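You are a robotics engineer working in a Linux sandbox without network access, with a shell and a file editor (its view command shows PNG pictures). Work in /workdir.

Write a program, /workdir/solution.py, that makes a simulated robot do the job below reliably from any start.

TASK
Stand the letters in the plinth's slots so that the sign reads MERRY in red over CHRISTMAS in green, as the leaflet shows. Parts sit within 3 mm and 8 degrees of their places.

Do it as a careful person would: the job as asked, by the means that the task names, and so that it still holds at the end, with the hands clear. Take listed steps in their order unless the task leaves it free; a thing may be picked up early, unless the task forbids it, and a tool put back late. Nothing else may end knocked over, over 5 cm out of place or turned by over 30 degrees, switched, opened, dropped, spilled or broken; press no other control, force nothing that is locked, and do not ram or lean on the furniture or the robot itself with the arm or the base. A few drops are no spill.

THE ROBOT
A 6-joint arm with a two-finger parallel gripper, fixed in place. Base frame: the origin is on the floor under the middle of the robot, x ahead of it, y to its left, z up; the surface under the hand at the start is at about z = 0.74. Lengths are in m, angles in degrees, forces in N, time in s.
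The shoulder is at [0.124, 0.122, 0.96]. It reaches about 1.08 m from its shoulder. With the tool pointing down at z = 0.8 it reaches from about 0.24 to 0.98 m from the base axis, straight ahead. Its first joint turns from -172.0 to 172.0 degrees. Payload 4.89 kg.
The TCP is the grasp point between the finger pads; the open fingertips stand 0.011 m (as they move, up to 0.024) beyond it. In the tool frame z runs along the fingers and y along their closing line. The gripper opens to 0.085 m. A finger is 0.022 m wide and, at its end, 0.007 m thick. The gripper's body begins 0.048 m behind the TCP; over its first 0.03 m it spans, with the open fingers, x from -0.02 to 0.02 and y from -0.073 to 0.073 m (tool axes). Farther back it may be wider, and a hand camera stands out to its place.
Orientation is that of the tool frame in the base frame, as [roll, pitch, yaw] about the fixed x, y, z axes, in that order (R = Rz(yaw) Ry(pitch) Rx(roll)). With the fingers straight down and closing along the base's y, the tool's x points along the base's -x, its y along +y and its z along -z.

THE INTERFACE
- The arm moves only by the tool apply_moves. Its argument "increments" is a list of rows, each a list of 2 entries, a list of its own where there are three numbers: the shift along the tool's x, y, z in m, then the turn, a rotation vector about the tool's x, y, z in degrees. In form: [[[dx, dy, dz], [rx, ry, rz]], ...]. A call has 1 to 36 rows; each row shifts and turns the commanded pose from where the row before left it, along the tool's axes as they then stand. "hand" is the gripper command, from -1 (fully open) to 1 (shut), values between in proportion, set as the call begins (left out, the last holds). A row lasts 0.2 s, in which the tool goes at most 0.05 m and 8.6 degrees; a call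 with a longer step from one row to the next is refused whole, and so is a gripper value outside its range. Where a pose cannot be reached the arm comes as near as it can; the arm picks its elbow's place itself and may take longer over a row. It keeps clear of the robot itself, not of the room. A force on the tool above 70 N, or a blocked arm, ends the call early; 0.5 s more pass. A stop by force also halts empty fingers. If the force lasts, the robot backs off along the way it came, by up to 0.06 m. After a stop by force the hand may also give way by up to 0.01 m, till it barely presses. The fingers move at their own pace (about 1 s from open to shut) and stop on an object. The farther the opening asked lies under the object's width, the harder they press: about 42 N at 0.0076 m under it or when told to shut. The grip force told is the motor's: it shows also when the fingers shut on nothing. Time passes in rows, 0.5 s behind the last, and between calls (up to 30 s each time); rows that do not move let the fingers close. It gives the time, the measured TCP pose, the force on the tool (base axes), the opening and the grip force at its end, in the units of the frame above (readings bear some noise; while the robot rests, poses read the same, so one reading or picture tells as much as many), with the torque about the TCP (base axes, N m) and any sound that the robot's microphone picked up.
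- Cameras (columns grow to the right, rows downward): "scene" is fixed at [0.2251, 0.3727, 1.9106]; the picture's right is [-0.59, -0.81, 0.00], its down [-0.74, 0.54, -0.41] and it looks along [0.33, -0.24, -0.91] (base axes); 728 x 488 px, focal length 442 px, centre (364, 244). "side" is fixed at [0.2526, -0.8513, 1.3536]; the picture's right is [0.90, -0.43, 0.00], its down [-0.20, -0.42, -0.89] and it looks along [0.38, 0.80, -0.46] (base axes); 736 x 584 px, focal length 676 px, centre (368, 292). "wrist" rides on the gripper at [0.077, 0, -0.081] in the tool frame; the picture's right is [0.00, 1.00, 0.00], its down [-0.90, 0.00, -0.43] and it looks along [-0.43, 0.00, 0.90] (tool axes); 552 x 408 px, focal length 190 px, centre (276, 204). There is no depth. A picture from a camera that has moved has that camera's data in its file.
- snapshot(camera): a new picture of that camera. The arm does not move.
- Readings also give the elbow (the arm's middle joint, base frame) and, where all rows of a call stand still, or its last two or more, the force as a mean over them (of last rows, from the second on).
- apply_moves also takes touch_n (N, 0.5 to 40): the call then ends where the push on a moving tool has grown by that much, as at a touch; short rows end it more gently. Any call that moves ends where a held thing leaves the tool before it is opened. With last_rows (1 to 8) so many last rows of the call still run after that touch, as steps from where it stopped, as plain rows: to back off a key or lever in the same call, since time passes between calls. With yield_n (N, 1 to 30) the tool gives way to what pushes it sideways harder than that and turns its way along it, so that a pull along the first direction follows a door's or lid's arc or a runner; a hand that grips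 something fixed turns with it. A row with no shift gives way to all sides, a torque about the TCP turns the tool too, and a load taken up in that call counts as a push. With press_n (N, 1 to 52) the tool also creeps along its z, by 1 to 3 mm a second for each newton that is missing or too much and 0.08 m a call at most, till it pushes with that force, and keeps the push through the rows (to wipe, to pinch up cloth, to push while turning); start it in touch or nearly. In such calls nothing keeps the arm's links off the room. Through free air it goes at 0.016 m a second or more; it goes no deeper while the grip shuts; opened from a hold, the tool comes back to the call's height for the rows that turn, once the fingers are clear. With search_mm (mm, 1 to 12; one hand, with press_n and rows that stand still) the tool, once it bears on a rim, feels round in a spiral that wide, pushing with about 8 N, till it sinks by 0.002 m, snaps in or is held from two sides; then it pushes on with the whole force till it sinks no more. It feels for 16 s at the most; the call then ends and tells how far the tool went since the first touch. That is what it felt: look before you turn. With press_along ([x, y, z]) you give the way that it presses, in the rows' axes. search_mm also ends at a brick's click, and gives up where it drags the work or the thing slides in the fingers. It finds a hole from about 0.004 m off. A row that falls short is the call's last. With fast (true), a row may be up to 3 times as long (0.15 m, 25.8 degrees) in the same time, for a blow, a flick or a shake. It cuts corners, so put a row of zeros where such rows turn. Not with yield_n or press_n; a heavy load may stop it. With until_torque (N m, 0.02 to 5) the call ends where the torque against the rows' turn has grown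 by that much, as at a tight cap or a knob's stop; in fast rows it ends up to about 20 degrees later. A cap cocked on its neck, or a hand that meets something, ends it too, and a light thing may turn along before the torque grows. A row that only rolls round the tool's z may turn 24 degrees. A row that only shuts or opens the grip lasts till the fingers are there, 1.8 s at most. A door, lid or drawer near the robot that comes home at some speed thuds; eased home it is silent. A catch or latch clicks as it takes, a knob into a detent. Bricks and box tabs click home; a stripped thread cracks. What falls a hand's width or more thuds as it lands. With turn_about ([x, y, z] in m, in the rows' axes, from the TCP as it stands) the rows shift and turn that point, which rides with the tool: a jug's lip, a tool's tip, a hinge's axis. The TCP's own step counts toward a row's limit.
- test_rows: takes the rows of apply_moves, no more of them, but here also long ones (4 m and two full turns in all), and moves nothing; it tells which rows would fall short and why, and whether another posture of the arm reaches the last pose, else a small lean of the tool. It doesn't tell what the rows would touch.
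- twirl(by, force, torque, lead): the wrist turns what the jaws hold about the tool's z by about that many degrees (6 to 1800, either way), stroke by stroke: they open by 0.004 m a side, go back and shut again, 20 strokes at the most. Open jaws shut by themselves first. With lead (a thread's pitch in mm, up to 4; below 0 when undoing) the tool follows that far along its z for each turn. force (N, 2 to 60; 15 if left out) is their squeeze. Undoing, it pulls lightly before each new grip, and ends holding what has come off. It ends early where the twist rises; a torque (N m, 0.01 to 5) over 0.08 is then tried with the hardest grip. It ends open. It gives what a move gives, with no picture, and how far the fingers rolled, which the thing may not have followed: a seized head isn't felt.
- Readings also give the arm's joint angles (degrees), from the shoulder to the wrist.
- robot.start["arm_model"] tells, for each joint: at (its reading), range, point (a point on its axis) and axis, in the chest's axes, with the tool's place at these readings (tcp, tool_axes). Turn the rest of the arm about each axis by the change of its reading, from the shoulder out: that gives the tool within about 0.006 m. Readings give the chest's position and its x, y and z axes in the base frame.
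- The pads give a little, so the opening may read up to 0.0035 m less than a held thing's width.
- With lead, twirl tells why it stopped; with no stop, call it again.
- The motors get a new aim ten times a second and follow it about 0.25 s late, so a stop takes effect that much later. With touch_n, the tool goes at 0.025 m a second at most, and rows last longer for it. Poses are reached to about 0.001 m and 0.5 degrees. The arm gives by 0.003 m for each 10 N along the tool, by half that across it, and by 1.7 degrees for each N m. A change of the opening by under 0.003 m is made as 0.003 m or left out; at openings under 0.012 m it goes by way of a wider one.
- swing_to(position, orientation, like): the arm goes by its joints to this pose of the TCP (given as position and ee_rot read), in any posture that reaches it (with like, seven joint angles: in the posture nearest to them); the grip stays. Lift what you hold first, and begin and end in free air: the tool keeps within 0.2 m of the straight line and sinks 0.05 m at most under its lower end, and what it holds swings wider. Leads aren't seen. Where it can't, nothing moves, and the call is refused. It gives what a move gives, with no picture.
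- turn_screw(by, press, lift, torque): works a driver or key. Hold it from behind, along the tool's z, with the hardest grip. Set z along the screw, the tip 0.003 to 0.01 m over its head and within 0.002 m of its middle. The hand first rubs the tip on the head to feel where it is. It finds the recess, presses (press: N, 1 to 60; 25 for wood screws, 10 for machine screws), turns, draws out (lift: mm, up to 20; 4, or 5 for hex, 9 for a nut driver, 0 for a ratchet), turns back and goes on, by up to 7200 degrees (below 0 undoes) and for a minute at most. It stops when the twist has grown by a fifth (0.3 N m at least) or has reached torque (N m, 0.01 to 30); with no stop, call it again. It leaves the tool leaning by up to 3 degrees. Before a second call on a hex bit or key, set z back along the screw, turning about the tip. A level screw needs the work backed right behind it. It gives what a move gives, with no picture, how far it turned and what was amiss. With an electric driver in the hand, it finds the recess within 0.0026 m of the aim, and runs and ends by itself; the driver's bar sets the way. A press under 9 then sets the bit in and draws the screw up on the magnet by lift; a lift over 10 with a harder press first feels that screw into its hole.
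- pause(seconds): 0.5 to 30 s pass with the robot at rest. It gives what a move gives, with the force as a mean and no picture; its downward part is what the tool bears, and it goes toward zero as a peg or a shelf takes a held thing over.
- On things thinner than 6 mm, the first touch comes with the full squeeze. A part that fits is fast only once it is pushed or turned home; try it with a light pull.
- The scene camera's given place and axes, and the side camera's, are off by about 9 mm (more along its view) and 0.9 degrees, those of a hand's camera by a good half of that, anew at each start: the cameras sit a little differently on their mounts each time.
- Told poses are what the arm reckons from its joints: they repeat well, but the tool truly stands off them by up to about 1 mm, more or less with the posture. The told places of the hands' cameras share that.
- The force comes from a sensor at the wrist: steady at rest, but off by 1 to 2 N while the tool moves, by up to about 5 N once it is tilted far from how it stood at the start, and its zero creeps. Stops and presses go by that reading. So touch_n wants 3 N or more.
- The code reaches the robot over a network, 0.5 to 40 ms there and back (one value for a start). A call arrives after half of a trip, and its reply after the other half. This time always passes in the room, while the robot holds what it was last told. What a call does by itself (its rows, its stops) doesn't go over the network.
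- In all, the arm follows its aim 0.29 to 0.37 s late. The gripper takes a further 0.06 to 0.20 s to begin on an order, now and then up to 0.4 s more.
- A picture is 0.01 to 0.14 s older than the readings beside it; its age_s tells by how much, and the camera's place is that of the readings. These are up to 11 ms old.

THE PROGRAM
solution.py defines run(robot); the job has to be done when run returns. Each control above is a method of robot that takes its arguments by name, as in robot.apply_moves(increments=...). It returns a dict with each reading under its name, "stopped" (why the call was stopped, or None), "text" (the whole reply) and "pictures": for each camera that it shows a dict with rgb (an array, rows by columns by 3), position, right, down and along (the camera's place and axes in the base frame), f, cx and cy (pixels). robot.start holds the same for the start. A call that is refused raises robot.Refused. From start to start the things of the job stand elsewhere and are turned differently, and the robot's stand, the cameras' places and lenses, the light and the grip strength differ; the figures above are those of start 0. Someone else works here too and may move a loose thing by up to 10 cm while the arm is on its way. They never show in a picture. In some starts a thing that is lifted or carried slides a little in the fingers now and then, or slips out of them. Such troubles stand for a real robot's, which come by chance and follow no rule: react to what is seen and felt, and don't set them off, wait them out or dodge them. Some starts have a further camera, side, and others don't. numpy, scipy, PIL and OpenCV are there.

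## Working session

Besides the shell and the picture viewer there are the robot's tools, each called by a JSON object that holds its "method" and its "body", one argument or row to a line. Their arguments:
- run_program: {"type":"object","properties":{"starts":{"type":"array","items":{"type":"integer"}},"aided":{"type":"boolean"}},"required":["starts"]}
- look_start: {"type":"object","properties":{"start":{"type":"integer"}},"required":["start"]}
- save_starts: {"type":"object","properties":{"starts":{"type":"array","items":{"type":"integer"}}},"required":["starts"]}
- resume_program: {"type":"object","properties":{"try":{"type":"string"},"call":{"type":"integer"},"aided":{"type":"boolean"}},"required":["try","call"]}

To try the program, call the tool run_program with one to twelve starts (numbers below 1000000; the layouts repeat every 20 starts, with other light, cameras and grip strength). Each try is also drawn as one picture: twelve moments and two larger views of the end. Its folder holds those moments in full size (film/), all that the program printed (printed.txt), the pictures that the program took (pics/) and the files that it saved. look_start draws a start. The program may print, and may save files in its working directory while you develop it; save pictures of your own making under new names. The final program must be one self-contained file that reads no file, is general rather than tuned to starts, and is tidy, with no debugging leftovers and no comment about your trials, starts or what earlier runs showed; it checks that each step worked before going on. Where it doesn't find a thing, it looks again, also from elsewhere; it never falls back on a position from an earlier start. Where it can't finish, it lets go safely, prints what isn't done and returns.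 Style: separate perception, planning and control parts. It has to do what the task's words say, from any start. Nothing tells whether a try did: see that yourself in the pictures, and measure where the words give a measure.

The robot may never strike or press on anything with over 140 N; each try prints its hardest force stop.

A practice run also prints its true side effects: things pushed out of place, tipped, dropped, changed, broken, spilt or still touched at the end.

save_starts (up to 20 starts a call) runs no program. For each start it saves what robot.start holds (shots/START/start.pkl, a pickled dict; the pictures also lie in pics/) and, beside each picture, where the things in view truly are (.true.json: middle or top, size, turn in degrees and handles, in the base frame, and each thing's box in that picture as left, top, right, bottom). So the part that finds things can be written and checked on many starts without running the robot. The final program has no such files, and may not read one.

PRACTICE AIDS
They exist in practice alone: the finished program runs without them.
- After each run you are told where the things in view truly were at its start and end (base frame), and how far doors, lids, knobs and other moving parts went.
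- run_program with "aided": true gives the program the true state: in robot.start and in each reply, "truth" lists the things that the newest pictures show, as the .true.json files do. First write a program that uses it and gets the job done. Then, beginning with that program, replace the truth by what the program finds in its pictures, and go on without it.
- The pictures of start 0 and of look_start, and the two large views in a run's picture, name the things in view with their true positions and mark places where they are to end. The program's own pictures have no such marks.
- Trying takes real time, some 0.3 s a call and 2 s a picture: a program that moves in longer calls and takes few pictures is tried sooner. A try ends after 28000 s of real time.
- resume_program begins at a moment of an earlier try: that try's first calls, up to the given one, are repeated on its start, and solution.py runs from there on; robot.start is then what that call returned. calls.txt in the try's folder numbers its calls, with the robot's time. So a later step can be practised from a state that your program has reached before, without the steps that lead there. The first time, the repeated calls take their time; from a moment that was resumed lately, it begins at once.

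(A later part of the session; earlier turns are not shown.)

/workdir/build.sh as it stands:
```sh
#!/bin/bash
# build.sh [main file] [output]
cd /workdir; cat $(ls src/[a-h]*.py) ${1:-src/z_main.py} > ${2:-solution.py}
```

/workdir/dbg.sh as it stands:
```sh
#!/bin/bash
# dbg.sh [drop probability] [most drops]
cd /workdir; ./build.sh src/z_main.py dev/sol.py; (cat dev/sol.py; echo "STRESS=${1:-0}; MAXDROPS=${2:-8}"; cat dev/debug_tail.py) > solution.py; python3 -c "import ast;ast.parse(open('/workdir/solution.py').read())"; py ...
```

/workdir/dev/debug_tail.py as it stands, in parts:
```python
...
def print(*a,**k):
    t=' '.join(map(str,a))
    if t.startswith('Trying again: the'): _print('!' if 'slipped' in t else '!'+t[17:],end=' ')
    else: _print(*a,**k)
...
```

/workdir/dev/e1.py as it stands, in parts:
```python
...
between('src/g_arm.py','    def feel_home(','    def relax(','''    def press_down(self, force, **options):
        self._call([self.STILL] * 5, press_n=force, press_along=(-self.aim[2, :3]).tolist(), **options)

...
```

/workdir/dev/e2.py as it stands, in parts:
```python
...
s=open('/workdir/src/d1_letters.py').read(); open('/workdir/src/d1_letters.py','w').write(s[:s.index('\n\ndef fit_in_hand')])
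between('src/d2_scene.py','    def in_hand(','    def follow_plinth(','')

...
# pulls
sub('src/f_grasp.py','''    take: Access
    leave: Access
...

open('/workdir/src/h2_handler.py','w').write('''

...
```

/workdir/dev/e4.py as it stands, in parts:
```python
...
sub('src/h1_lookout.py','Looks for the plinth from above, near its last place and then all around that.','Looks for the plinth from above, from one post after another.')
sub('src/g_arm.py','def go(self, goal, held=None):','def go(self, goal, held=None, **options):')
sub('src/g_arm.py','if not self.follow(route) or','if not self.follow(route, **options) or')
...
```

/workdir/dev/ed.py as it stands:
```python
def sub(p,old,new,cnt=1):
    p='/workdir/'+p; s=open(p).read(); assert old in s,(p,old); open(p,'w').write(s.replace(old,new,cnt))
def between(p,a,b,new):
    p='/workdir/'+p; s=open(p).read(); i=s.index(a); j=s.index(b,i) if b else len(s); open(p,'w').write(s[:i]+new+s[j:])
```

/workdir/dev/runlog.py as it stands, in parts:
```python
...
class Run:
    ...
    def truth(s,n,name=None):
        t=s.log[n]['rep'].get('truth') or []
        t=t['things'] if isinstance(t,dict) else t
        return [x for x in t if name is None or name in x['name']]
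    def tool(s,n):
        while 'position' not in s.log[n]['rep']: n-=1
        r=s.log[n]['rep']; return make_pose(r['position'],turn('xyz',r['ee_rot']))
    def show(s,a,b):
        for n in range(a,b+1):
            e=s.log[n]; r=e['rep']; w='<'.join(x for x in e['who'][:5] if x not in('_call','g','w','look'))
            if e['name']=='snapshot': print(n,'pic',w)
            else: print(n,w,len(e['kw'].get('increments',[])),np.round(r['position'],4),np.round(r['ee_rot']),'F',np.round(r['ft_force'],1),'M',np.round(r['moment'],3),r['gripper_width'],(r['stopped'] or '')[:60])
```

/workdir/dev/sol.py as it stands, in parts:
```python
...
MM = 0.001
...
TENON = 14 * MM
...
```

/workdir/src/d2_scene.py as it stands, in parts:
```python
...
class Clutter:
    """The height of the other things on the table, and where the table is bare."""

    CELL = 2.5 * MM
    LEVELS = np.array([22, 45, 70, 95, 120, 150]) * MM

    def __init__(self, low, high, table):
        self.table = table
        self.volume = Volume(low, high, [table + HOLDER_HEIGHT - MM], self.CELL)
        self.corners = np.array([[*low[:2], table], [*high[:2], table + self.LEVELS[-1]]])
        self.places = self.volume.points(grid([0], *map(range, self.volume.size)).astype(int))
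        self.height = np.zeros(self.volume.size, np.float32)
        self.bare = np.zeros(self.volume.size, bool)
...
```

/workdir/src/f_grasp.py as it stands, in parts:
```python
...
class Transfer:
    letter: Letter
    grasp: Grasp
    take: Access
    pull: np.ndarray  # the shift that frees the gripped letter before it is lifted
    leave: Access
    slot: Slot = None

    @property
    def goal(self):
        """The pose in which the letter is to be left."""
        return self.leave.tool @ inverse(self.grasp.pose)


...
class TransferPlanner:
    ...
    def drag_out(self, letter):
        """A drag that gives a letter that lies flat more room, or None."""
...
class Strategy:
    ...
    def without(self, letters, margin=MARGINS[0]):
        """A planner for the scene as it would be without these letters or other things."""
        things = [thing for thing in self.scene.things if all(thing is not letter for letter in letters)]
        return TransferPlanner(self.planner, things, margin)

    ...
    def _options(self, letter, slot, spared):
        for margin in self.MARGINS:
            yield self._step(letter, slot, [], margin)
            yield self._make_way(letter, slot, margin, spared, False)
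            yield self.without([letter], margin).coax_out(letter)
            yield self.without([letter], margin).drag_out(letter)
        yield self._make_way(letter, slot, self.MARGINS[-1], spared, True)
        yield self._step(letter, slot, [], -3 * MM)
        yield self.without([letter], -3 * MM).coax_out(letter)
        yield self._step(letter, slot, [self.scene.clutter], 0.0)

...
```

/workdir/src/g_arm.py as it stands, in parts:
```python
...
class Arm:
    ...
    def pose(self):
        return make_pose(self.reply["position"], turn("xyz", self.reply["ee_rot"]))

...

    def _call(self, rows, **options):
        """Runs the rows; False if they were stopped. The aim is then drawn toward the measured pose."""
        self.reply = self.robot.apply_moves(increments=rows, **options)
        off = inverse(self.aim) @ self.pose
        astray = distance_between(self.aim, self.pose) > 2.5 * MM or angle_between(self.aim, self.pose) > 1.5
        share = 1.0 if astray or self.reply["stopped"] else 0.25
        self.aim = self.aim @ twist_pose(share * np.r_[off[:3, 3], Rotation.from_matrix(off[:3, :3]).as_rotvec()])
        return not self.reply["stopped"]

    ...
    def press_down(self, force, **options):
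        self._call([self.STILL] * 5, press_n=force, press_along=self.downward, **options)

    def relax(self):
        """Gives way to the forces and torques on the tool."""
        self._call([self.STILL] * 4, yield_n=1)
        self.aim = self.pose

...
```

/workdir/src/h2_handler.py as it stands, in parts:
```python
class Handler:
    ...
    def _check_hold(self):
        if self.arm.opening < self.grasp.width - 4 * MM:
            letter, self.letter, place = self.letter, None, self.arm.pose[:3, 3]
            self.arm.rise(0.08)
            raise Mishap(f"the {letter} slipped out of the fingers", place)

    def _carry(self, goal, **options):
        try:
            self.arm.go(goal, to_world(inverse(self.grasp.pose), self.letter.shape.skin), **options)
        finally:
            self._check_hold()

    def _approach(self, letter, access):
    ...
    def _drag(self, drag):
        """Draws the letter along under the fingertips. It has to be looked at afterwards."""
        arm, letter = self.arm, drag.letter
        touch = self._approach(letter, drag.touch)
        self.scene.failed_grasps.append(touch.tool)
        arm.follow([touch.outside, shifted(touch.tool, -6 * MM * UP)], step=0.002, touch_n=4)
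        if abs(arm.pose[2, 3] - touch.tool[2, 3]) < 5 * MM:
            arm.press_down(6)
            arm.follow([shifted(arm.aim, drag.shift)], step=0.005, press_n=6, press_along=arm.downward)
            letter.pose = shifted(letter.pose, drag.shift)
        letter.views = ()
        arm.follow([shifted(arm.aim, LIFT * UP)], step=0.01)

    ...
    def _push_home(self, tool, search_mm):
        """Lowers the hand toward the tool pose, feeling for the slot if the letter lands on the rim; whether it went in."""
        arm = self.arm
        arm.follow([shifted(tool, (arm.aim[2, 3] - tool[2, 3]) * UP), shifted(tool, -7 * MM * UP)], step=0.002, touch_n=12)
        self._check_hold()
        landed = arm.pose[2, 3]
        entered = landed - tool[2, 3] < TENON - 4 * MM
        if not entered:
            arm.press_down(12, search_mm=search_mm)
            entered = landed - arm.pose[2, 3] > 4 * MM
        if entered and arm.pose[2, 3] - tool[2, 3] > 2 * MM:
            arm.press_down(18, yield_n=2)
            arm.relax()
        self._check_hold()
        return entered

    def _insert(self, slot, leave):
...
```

View /workdir/runs/018_start44/film.png

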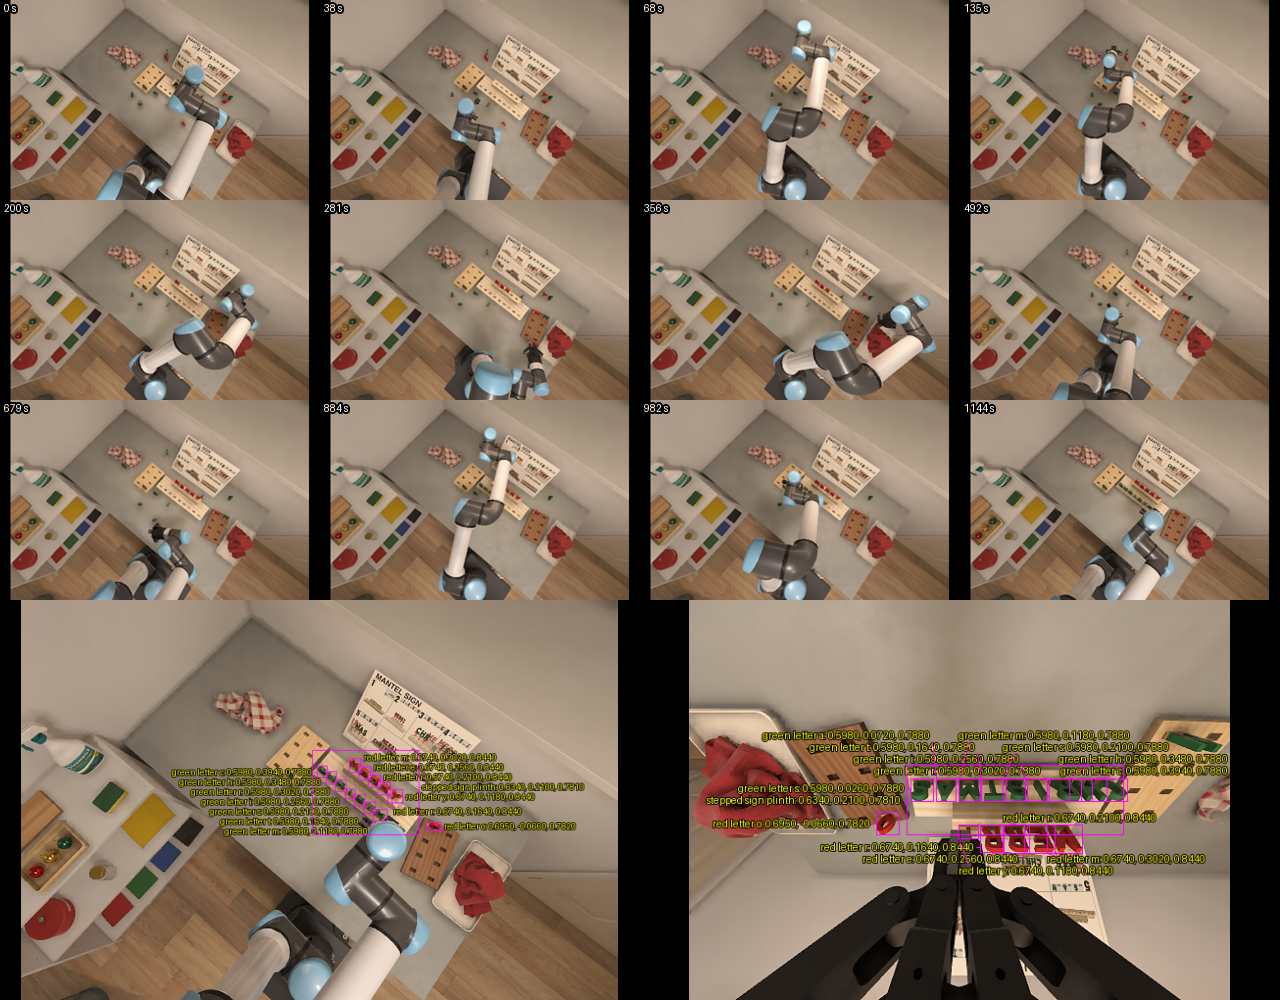

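```bash
cd /workdir && cp solution.py dev/good_018.py && ./dbg.sh
```

```text
(no output)
```

{"method": "run_program", "body": {
  "starts": [40,42,44],
  "aided": true
}}

```text
start 40: the program ran to its end; ended at 931 s after 445 calls; force stops 0; side effects: none; picture: runs/019_start40/film.png
truly, at the start (base frame, m): red letter m middle [0.812, 0.367, 0.776], turned 91.0 degrees; red letter e middle [0.584, -0.234, 0.782], turned -90.0 degrees; red letter r middle [0.457, -0.261, 0.776], turned 95.0 degrees; red letter r middle [0.838, -0.375, 0.776], turned -144.0 degrees; red letter y middle [0.644, -0.306, 0.782], turned -90.0 degrees; green letter c middle [0.495, 0.193, 0.776], turned -157.0 degrees; green letter h middle [0.361, 0.217, 0.776], turned -91.0 degrees; green letter r middle [0.845, -0.215, 0.776], turned 132.0 degrees; green letter i middle [0.527, -0.136, 0.746], turned 53.0 degrees; green letter s middle [0.506, 0.097, 0.776], turned -20.0 degrees; green letter t middle [0.403, 0.377, 0.776], turned 62.0 degrees; green letter m middle [0.676, 0.524, 0.75], turned 176.0 degrees; green letter a middle [0.79, -0.251, 0.776], turned -31.0 degrees; green letter s middle [0.809, 0.44, 0.776], turned -18.0 degrees; red christmas t-shirt middle [0.625, -0.456, 0.782], its own corners (two of the hem, then the upper outer ends) [[0.618, -0.384, 0.746], [0.636, -0.454, 0.745], [0.524, -0.499, 0.745], [0.705, -0.404, 0.745]], the middle of its top edge [0.61, -0.515, 0.751], 18% lying open; washing tray middle [0.614, -0.452, 0.751], turned 180.0 degrees
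truly, at the end (base frame, m): red letter m middle [0.674, 0.152, 0.844], turned 90.0 degrees; red letter e middle [0.674, 0.106, 0.844], turned -90.0 degrees; red letter r middle [0.674, 0.014, 0.844], turned -90.0 degrees; red letter r middle [0.674, 0.06, 0.844], turned -90.0 degrees; red letter y middle [0.674, -0.032, 0.844], turned 90.0 degrees; green letter c middle [0.598, 0.244, 0.788], turned -90.0 degrees; green letter h middle [0.598, 0.198, 0.788], turned 90.0 degrees; green letter r middle [0.598, 0.152, 0.788], turned -90.0 degrees; green letter i middle [0.598, 0.106, 0.788], turned 90.0 degrees; green letter s middle [0.598, -0.124, 0.788], turned -90.0 degrees; green letter t middle [0.598, 0.014, 0.788], turned 90.0 degrees; green letter m middle [0.598, -0.032, 0.788], turned -90.0 degrees; green letter a middle [0.598, -0.078, 0.788], turned 90.0 degrees; green letter s middle [0.598, 0.06, 0.788], turned -90.0 degrees; stepped sign plinth middle [0.634, 0.06, 0.781], turned -90.0 degrees; green letter n middle [0.524, 0.354, 0.782], turned -90.0 degrees
77 rM F0; 96 rE F0; 115 rR F0; 135 rR F0; 154 rY F0; 173 gC F0; 193 gH F0; 212 gR F15; 231 gI>t E8/45; 249 gI F0; 268 gS F0; 287 gT F0; 306 gM>t E38/18; ! green M is not where it was. 347 gM>t E38/45; 364 gM F0; 384 gA F0; 403 gS F0; The sign reads MERRY CHRISTMAS.
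calls 445 cpu 46 t 931.2

start 42: the program ran to its end; ended at 1037 s after 480 calls; force stops 0; side effects: none; picture: runs/019_start42/film.png
truly, at the start (base frame, m): red letter m middle [0.543, 0.521, 0.776], turned -108.0 degrees; red letter e middle [0.408, -0.369, 0.776], turned -87.0 degrees; red letter r middle [0.487, -0.06, 0.776], turned 67.0 degrees; red letter r middle [0.772, -0.204, 0.776], turned 179.0 degrees; red letter y middle [0.883, -0.274, 0.776], turned 129.0 degrees; green letter c middle [0.765, 0.473, 0.776], turned 0.0 degrees; green letter h middle [0.769, 0.559, 0.776], turned 103.0 degrees; green letter r middle [0.803, -0.363, 0.776], turned 173.0 degrees; green letter i middle [0.554, -0.185, 0.776], turned 162.0 degrees; green letter s middle [0.483, 0.276, 0.776], turned -153.0 degrees; green letter t middle [0.424, 0.4, 0.776], turned -143.0 degrees; green letter m middle [0.491, 0.144, 0.776], turned -92.0 degrees; green letter a middle [0.753, -0.063, 0.776], turned -58.0 degrees; green letter s middle [0.877, 0.396, 0.776], turned 42.0 degrees; stepped sign plinth middle [0.634, 0.06, 0.781], turned -90.0 degrees; leaflet middle [0.885, 0.062, 0.873], turned -89.0 degrees
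truly, at the end (base frame, m): red letter m middle [0.674, 0.153, 0.844], turned 90.0 degrees; red letter e middle [0.674, 0.106, 0.844], turned -90.0 degrees; red letter r middle [0.673, 0.015, 0.844], turned -90.0 degrees; red letter r middle [0.674, 0.061, 0.844], turned -90.0 degrees; red letter y middle [0.673, -0.031, 0.844], turned -90.0 degrees; green letter c middle [0.598, 0.245, 0.788], turned -90.0 degrees; green letter h middle [0.598, 0.198, 0.788], turned 90.0 degrees; green letter r middle [0.598, 0.153, 0.788], turned -90.0 degrees; green letter i middle [0.597, 0.107, 0.788], turned -90.0 degrees; green letter s middle [0.597, -0.123, 0.788], turned -90.0 degrees; green letter t middle [0.597, 0.015, 0.788], turned -90.0 degrees; green letter m middle [0.597, -0.031, 0.788], turned -90.0 degrees; green letter a middle [0.597, -0.077, 0.788], turned 90.0 degrees; green letter s middle [0.598, 0.061, 0.788], turned -90.0 degrees; stepped sign plinth middle [0.633, 0.061, 0.781], turned -90.0 degrees; green letter n middle [0.524, 0.354, 0.782], turned -90.0 degrees
77 rM F0; ! 110 drag red M [-90. 107.]; ! red M is not where it was. 145 rM>t E38/20 d-0.2,0.1,2.5; 162 rM>t E38/45; 179 rM F0; 198 rE F0 d0.2,-0.3,2.2; 223 rR F0; 243 rR F0; 262 rY F0 d-0.4,-1.1,3.4; 287 gC F0; 306 gH F0; 325 gR F0; 344 gI F0; 363 gS F0; 383 gT F0; 402 gM F0; 421 gA F0; 441 gS F0; The sign reads MERRY CHRISTMAS.
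calls 480 cpu 51 t 1037.4

start 44: the program ran to its end; ended at 1102 s after 494 calls; force stops 0; side effects: none; picture: runs/019_start44/film.png
truly, at the start (base frame, m): red letter m middle [0.809, 0.511, 0.776], turned 79.0 degrees; red letter e middle [0.807, -0.064, 0.776], turned -85.0 degrees; red letter r middle [0.474, 0.077, 0.776], turned 78.0 degrees; red letter r middle [0.5, -0.179, 0.759], turned -77.0 degrees; red letter y middle [0.848, -0.029, 0.776], turned -97.0 degrees; green letter c middle [0.4, 0.52, 0.776], turned 34.0 degrees; green letter h middle [0.537, 0.731, 0.776], turned -92.0 degrees; green letter r middle [0.71, -0.136, 0.782], turned -78.0 degrees; green letter i middle [0.729, 0.094, 0.776], turned 76.0 degrees; green letter s middle [0.854, 0.536, 0.776], turned -140.0 degrees; green letter t middle [0.512, 0.256, 0.776], turned 169.0 degrees; green letter m middle [0.522, 0.387, 0.776], turned 101.0 degrees; green letter a middle [0.861, -0.081, 0.776], turned 26.0 degrees; green letter s middle [0.382, 0.425, 0.776], turned 139.0 degrees; stepped sign plinth middle [0.634, 0.21, 0.781], turned -90.0 degrees; leaflet middle [0.886, 0.227, 0.873], turned -89.0 degrees
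truly, at the end (base frame, m): red letter m middle [0.671, 0.301, 0.844], turned 89.0 degrees; red letter e middle [0.671, 0.254, 0.844], turned -91.0 degrees; red letter r middle [0.67, 0.208, 0.844], turned -90.0 degrees; red letter r middle [0.67, 0.162, 0.844], turned -91.0 degrees; red letter y middle [0.669, 0.116, 0.844], turned -91.0 degrees; green letter c middle [0.596, 0.393, 0.788], turned -91.0 degrees; green letter h middle [0.596, 0.347, 0.788], turned -91.0 degrees; green letter r middle [0.595, 0.301, 0.788], turned -91.0 degrees; green letter i middle [0.594, 0.256, 0.788], turned -91.0 degrees; green letter s middle [0.594, 0.21, 0.788], turned -91.0 degrees; green letter t middle [0.593, 0.163, 0.788], turned 89.0 degrees; green letter m middle [0.593, 0.117, 0.788], turned 89.0 degrees; green letter a middle [0.592, 0.071, 0.788], turned 89.0 degrees; green letter s middle [0.591, 0.025, 0.788], turned -91.0 degrees; stepped sign plinth middle [0.63, 0.209, 0.781], turned -91.0 degrees; red letter o middle [0.694, -0.066, 0.782], turned -78.0 degrees
77 rM F0; 96 rE F0; 
  [130] STOP _lift in row 4: the force on the tool changed by as much as was aske
115 rR F0 d-2.5,0.4,12.5; 147 rR>t F23 d0.7,0.2,1.9; 164 rR F49; 183 rY F15; 202 gC F0; 221 gH F0; 240 gR F0; 260 gI F30; ! 293 gI>t E8/15; 311 gI F0; 330 gS F15; 349 gT F0; 369 gM F0; 388 gA F0; 407 gS F0; ! green S did not go into its slot. d2.0,0.2,12.7 455 gS F0; The sign reads MERRY CHRISTMAS.
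calls 494 cpu 48 t 1101.8
```

```bash
cd /workdir/dev && export OMP_NUM_THREADS=1 OPENBLAS_NUM_THREADS=1; cat > t26.py <<'EOF'
from runlog import *
def track(R,name,a=0,b=10**6,tol=0.0008):
    last=None
    for n in R.log:
        for t in R.truth(n,name)[:1] if a<=n<=b else []:
            c=np.array(t['centre'])
            if last is None or np.abs(c-last).max()>tol: print('  ',n,name,t['centre'],t.get('turn',t.get('yaw')),t.get('tilt'),R.log[n]['who'][:3]); last=c
if __name__=='__main__':
    R=Run('019_start44'); track(R,'plinth'); R.show(124,134); R.show(416,428)
    for n in (123,125,127,128,129,130,131,133): print(n,[(t['centre'],t['tilt']) for t in R.truth(n,'red letter r') if t['centre'][2]>0.8])
    for n in range(415,428): print(n,[(t['centre'],t['tilt']) for t in R.truth(n,'green letter s') if abs(t['centre'][1]-0.21)>0.02],R.log[n]['rep'].get('search',''))
    print(R.log[129]['rep']['text'][-700:])
EOF
python3 t26.py
```

```text
   1 plinth [0.634, 0.21, 0.781] -90.0 0 ['_call', 'set_opening', 'prepare']
   130 plinth [0.631, 0.209, 0.781] -91.0 0 ['_call', 'follow', '_lift']
   132 plinth [0.63, 0.209, 0.781] -91.0 0 ['_call', 'follow', '_lift']
124 pic _aim_anew<_insert<_hv2<carry_out
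125 follow<go<_carry<_insert 36 [0.6645 0.2087 0.9007] [-180.    0.  -90.] F [-0.5  0.9  0.2] M [-0.13 -0.07  0.01] 0.0119 
126 follow<go<_carry<_insert 2 [0.6743 0.209  0.9   ] [-180.    0.  -90.] F [-1.   0.6 -0.4] M [-0.1  -0.15  0.  ] 0.0119 
127 pic _aim_anew<_insert<_hv2<carry_out
128 follow<_push_home<_insert<_hv2 22 [0.6747 0.2097 0.8844] [180.   0. -90.] F [0.5 1.4 1.4] M [ 0.01 -0.02 -0.01] 0.0119 stopped in row 15: the force on the tool changed by as much 
129 press_down<_push_home<_insert<_hv2 5 [0.6718 0.2099 0.8831] [-179.   -0.  -90.] F [10.9  3.2  5.7] M [ 0.06 -0.61  0.14] 0.0119 
130 follow<_lift<_insert<_hv2 8 [0.6687 0.2089 0.8866] [-179.   -1.  -91.] F [2.2 0.7 0.5] M [-0.1  -0.28  0.01] 0.0119 stopped in row 4: the force on the tool changed by as much a
131 relax<_lift<_insert<_hv2 4 [0.669  0.2089 0.8865] [-179.   -1.  -91.] F [ 3.3  1.5 -0.1] M [-0.15 -0.42  0.01] 0.0119 
132 follow<_lift<_insert<_hv2 7 [0.6674 0.2091 0.9119] [-180.   -1.  -91.] F [-0.8 -0.2 -1.2] M [ 0.02 -0.12  0.01] 0.0119 
133 follow<_push_home<_insert<_hv2 30 [0.6738 0.2091 0.8971] [180.   0. -90.] F [0.7 0.4 0.7] M [-0.1  -0.01  0.01] 0.0119 stopped in row 16: the force on the tool changed by as much 
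134 press_down<_push_home<_insert<_hv2 5 [0.6716 0.2093 0.8826] [179.  -1. -90.] F [-0.7  0.   2.7] M [ 0.   -0.15  0.  ] 0.0119 stopped in row 5: it sank and bears again, or is held from t
416 follow<go<_carry<_carry_over 21 [0.5925 0.0238 0.8983] [180.   0. -91.] F [0.1 1.  0.1] M [-0.16  0.    0.02] 0.0119 
417 pic _aim_anew<_insert<_hv2<carry_out
418 follow<go<_carry<_insert 7 [0.5924 0.024  0.8431] [180.   0. -91.] F [ 0.4  1.  -0.3] M [-0.16  0.03  0.03] 0.0119 
419 pic _aim_anew<_insert<_hv2<carry_out
420 follow<_push_home<_insert<_hv2 22 [0.5925 0.0247 0.8418] [180.   0. -91.] F [-0.5  1.6  0.1] M [-0.16 -0.07  0.04] 0.0119 stopped in row 7: the force on the tool changed by as much a
421 press_down<_push_home<_insert<_hv2 5 [0.593  0.0243 0.8388] [-180.    1.  -92.] F [-1.4  7.5 11.6] M [0.26 0.06 0.02] 0.0119 
422 follow<_lift<_insert<_hv2 8 [0.5923 0.0229 0.8652] [-180.    0.  -92.] F [0.3 0.9 0.5] M [-0.12  0.01  0.03] 0.0119 
423 follow<_push_home<_insert<_hv2 33 [0.593  0.0245 0.8386] [-180.    0.  -91.] F [-0.1  1.4  1. ] M [-0.05 -0.07  0.03] 0.0119 stopped in row 20: the force on the tool changed by as much 
424 press_down<_push_home<_insert<_hv2 5 [0.59   0.0284 0.8358] [-179.    0.  -92.] F [2.2 2.1 9.2] M [-0.22 -0.12  0.01] 0.0119 
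425 follow<_lift<_insert<_hv2 8 [0.5881 0.0285 0.8622] [180.   0. -92.] F [0.1 0.4 0.3] M [-0.07  0.    0.03] 0.0119 
426 follow<go<_carry<_carry_over 20 [0.441  0.3236 0.8604] [180.  -0. 150.] F [ 0.3  0.6 -0.4] M [-0.1   0.02  0.02] 0.0119 
427 follow<_put_down<let_go<_advance 13 [0.4416 0.3237 0.8138] [180.  -0. 150.] F [-1.2  0.5  3.8] M [-0.13 -0.11  0.05] 0.0119 
428 follow<_put_down<let_go<_advance 14 [0.4416 0.3237 0.8138] [180.  -0. 150.] F [-0.8  0.7  1.3] M [-0.09 -0.15  0.05] 0.0119 stopped in row 3: the force on the tool changed by as much a
123 [([0.674, 0.209, 0.914], 1)]
125 [([0.664, 0.208, 0.861], 1)]
127 [([0.674, 0.208, 0.86], 0)]
128 [([0.674, 0.209, 0.845], 1)]
129 [([0.673, 0.209, 0.845], 3)]
130 [([0.67, 0.208, 0.848], 2)]
131 [([0.67, 0.208, 0.848], 2)]
133 [([0.673, 0.209, 0.859], 1)]
415 [([0.382, 0.424, 0.806], 0)] 
416 [([0.592, 0.025, 0.857], 10)] 
417 [([0.592, 0.025, 0.857], 10)] 
418 [([0.592, 0.025, 0.802], 10)] 
419 [([0.592, 0.025, 0.802], 10)] 
420 [([0.592, 0.025, 0.801], 11)] 
421 [([0.593, 0.027, 0.801], 11)] 
422 [([0.592, 0.025, 0.827], 12)] 
423 [([0.592, 0.026, 0.801], 13)] 
424 [([0.591, 0.031, 0.799], 14)] 
425 [([0.588, 0.031, 0.826], 14)] 
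426 [([0.442, 0.323, 0.824], 15)] 
427 [([0.442, 0.323, 0.778], 15)] 
time_s: 276.8
position: [0.6718, 0.2099, 0.8831]
ee_rot: [-178.6, -0.5, -90.5]
ft_force: [10.9, 3.2, 5.7]
mean force: [-0.35, 1.32, 7.38]
moment: [0.06, -0.61, 0.14]
gripper_width: 0.0119
gripper_force: 26.5
joint angles: [7.2, 27.8, 0.0, 95.1, 124.2, 90.7, -82.3]
elbow: [0.2561, 0.032, 1.336]
joints allow a turn about the tool's z of: [250.0, -90.0]
the tool went since the first touch: [-0.003, 0.0006, -0.0013]
chest position: [-0.0001, -0.0001, 0.9599]
chest axes: [[1.0, 0.0, -0.0001], [0.0, 1.0, 0.0], [0.0001, 0.0, 1.0]]
```

```bash
cd /workdir/dev && export OMP_NUM_THREADS=1 OPENBLAS_NUM_THREADS=1; python3 -c "
from t26 import *
R=Run('019_start42'); track(R,'red letter m',100,165,0.002); R.show(113,116); track(R,'plinth',tol=0.0005); R.show(153,157)
R=Run('019_start40'); track(R,'green letter m',300,345,0.002); R.show(314,319)
"
```

```text
   100 red letter m [0.659, 0.428, 0.766] -66.0 90 ['look', '_visit', '_views_of']
   115 red letter m [0.631, 0.477, 0.76] -52.0 104 ['_call', 'follow', '_drag']
   152 red letter m [0.631, 0.478, 0.789] -53.0 103 ['_call', 'follow', '_lift']
   153 red letter m [0.337, 0.286, 0.805] -120.0 89 ['_call', 'follow', 'go']
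   154 red letter m [0.337, 0.285, 0.757] -120.0 89 ['_call', 'follow', '_put_down']
   155 red letter m [0.337, 0.286, 0.747] -120.0 89 ['_call', 'follow', '_put_down']
113 follow<_drag<carry_out 22 [0.6344 0.4206 0.7963] [-180.    0. -150.] F [0.6 0.  1.2] M [-0.01  0.09  0.02] 0.0 stopped in row 20: the force on the tool changed by as much 
114 press_down<_drag<carry_out 5 [0.6344 0.4206 0.7962] [-180.    0. -150.] F [-1.  -0.5  5.3] M [0.   0.02 0.01] 0.0 
115 follow<_drag<carry_out 29 [0.5446 0.5261 0.7637] [ 180.    0. -150.] F [ 1.5 -4.1  6.4] M [0.03 0.05 0.04] 0.0 
116 follow<_drag<carry_out 5 [0.5434 0.5261 0.79  ] [ 180.    0. -150.] F [ 0.2 -0.2  0.4] M [0.03 0.02 0.  ] 0.0 
   1 plinth [0.634, 0.06, 0.781] -90.0 0 ['_call', 'set_opening', 'prepare']
   434 plinth [0.633, 0.061, 0.781] -90.0 0 ['_call', 'press_down', '_push_home']
153 follow<go<_carry<_carry_over 19 [0.3317 0.2886 0.827 ] [-180.   15.  150.] F [-0.6 -0.5  0.5] M [ 0.07 -0.06  0.05] 0.0386 
154 follow<_put_down<carry_out 14 [0.3316 0.2884 0.7783] [-180.   15.  150.] F [-0.3  0.   0.3] M [ 0.   -0.03  0.03] 0.0386 
155 follow<_put_down<carry_out 13 [0.3315 0.2885 0.7689] [-180.   15.  150.] F [-0.2 -0.3  1.7] M [0.07 0.   0.04] 0.0386 stopped in row 7: the force on the tool changed by as much a
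156 set_opening<_release<_r2<_put_down 2 [0.3315 0.2885 0.7689] [-180.   15.  150.] F [-0.8 -0.6  0.7] M [ 0.09 -0.1   0.06] 0.0558 
157 follow<_release<_r2<_put_down 9 [0.3224 0.2941 0.8527] [-180.   15.  150.] F [-0.4 -0.4 -0.1] M [ 0.04 -0.06  0.03] 0.0558 
   300 green letter m [0.676, 0.524, 0.75] 176.0 83 ['_call', 'set_opening', '_release']
   313 green letter m [0.675, 0.524, 0.78] 178.0 84 ['_call', 'follow', '_lift']
   314 green letter m [0.339, 0.305, 0.837] -151.0 6 ['_call', 'follow', 'go']
   315 green letter m [0.339, 0.305, 0.789] -151.0 6 ['_call', 'follow', '_put_down']
   316 green letter m [0.339, 0.305, 0.777] -151.0 6 ['_call', 'follow', '_put_down']
   317 green letter m [0.321, 0.337, 0.747] -151.0 88 ['_call', 'set_opening', '_release']
314 follow<go<_carry<_carry_over 22 [0.3471 0.2911 0.8575] [-179.  -60.  120.] F [2.  1.1 1.4] M [-0.2  -0.01  0.3 ] 0.0388 
315 follow<_put_down<carry_out 14 [0.3474 0.2903 0.8093] [-179.  -60.  119.] F [1.4 1.1 2.8] M [-0.37 -0.14  0.23] 0.0388 
316 follow<_put_down<carry_out 14 [0.3475 0.2904 0.7971] [-179.  -60.  119.] F [1.7 0.8 3.1] M [-0.2  -0.02  0.25] 0.0388 stopped in row 9: the force on the tool changed by as much a
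317 set_opening<_release<_r2<_put_down 2 [0.3475 0.2904 0.7971] [-179.  -60.  120.] F [1.7 0.6 1.9] M [-0.18 -0.04  0.22] 0.0564 
318 follow<_release<_r2<_put_down 6 [0.3624 0.2645 0.849 ] [179. -60. 121.] F [1.4 0.4 2.1] M [-0.2  -0.08  0.19] 0.0564 
319 set_opening<prepare<_visit<inspect 2 [0.3623 0.2645 0.8489] [179. -60. 121.] F [1.5 0.6 2.3] M [-0.24 -0.08  0.2 ] 0.0 
```

```bash
cd /workdir/dev && export OMP_NUM_THREADS=1 OPENBLAS_NUM_THREADS=1; cat > e.py <<'EOF'
from ed import *
H='src/h2_handler.py'; F='src/f_grasp.py'; G='src/g_arm.py'
sub(H,"step=0.005, press_n=6, press_along=arm.downward)","step=0.005, touch_n=10)")
sub(G,"press_along=self.downward","press_along=(-self.aim[2, :3]).tolist()")
between(G,"    @property\n    def downward","    def _call(self, rows","")
sub(H,'''            arm.press_down(18, yield_n=2)
            arm.relax()
''','''            arm.press_down(18, yield_n=2)
        if not entered or arm.pose[2, 3] - tool[2, 3] > 2 * MM or landed - arm.pose[2, 3] > MM:
            arm.relax()
''')
sub(F,'''            yield self.without([letter], margin).drag_out(letter)
''','''        for margin in self.MARGINS:
            yield self.without([letter], margin).drag_out(letter)
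''')
sub('src/d2_scene.py',"np.array([22, 45,","np.array([21, 45,")
between(H,"        landed = arm.pose[2, 3]\n","        self._check_hold()\n        return entered",'''        landed = arm.pose[2, 3]
        if landed - tool[2, 3] < 2 * MM:
            return True
        entered = landed - tool[2, 3] < TENON - 4 * MM
        if not entered:
            arm.press_down(12, search_mm=search_mm)
            entered = landed - arm.pose[2, 3] > 4 * MM
        if entered and arm.pose[2, 3] - tool[2, 3] > 2 * MM:
            arm.press_down(18, yield_n=2)
        arm.relax()
''')
EOF
python3 e.py; cd ..; sed -n '/def _push_home/,/def _insert/p' src/h2_handler.py; ./dbg.sh 0.5 8
```

```text
    def _push_home(self, tool, search_mm):
        """Lowers the hand toward the tool pose, feeling for the slot if the letter lands on the rim; whether it went in."""
        arm = self.arm
        arm.follow([shifted(tool, (arm.aim[2, 3] - tool[2, 3]) * UP), shifted(tool, -7 * MM * UP)], step=0.002, touch_n=12)
        self._check_hold()
        landed = arm.pose[2, 3]
        if landed - tool[2, 3] < 2 * MM:
            return True
        entered = landed - tool[2, 3] < TENON - 4 * MM
        if not entered:
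            arm.press_down(12, search_mm=search_mm)
            entered = landed - arm.pose[2, 3] > 4 * MM
        if entered and arm.pose[2, 3] - tool[2, 3] > 2 * MM:
            arm.press_down(18, yield_n=2)
        arm.relax()
        self._check_hold()
        return entered

    def _insert(self, slot, leave):
```

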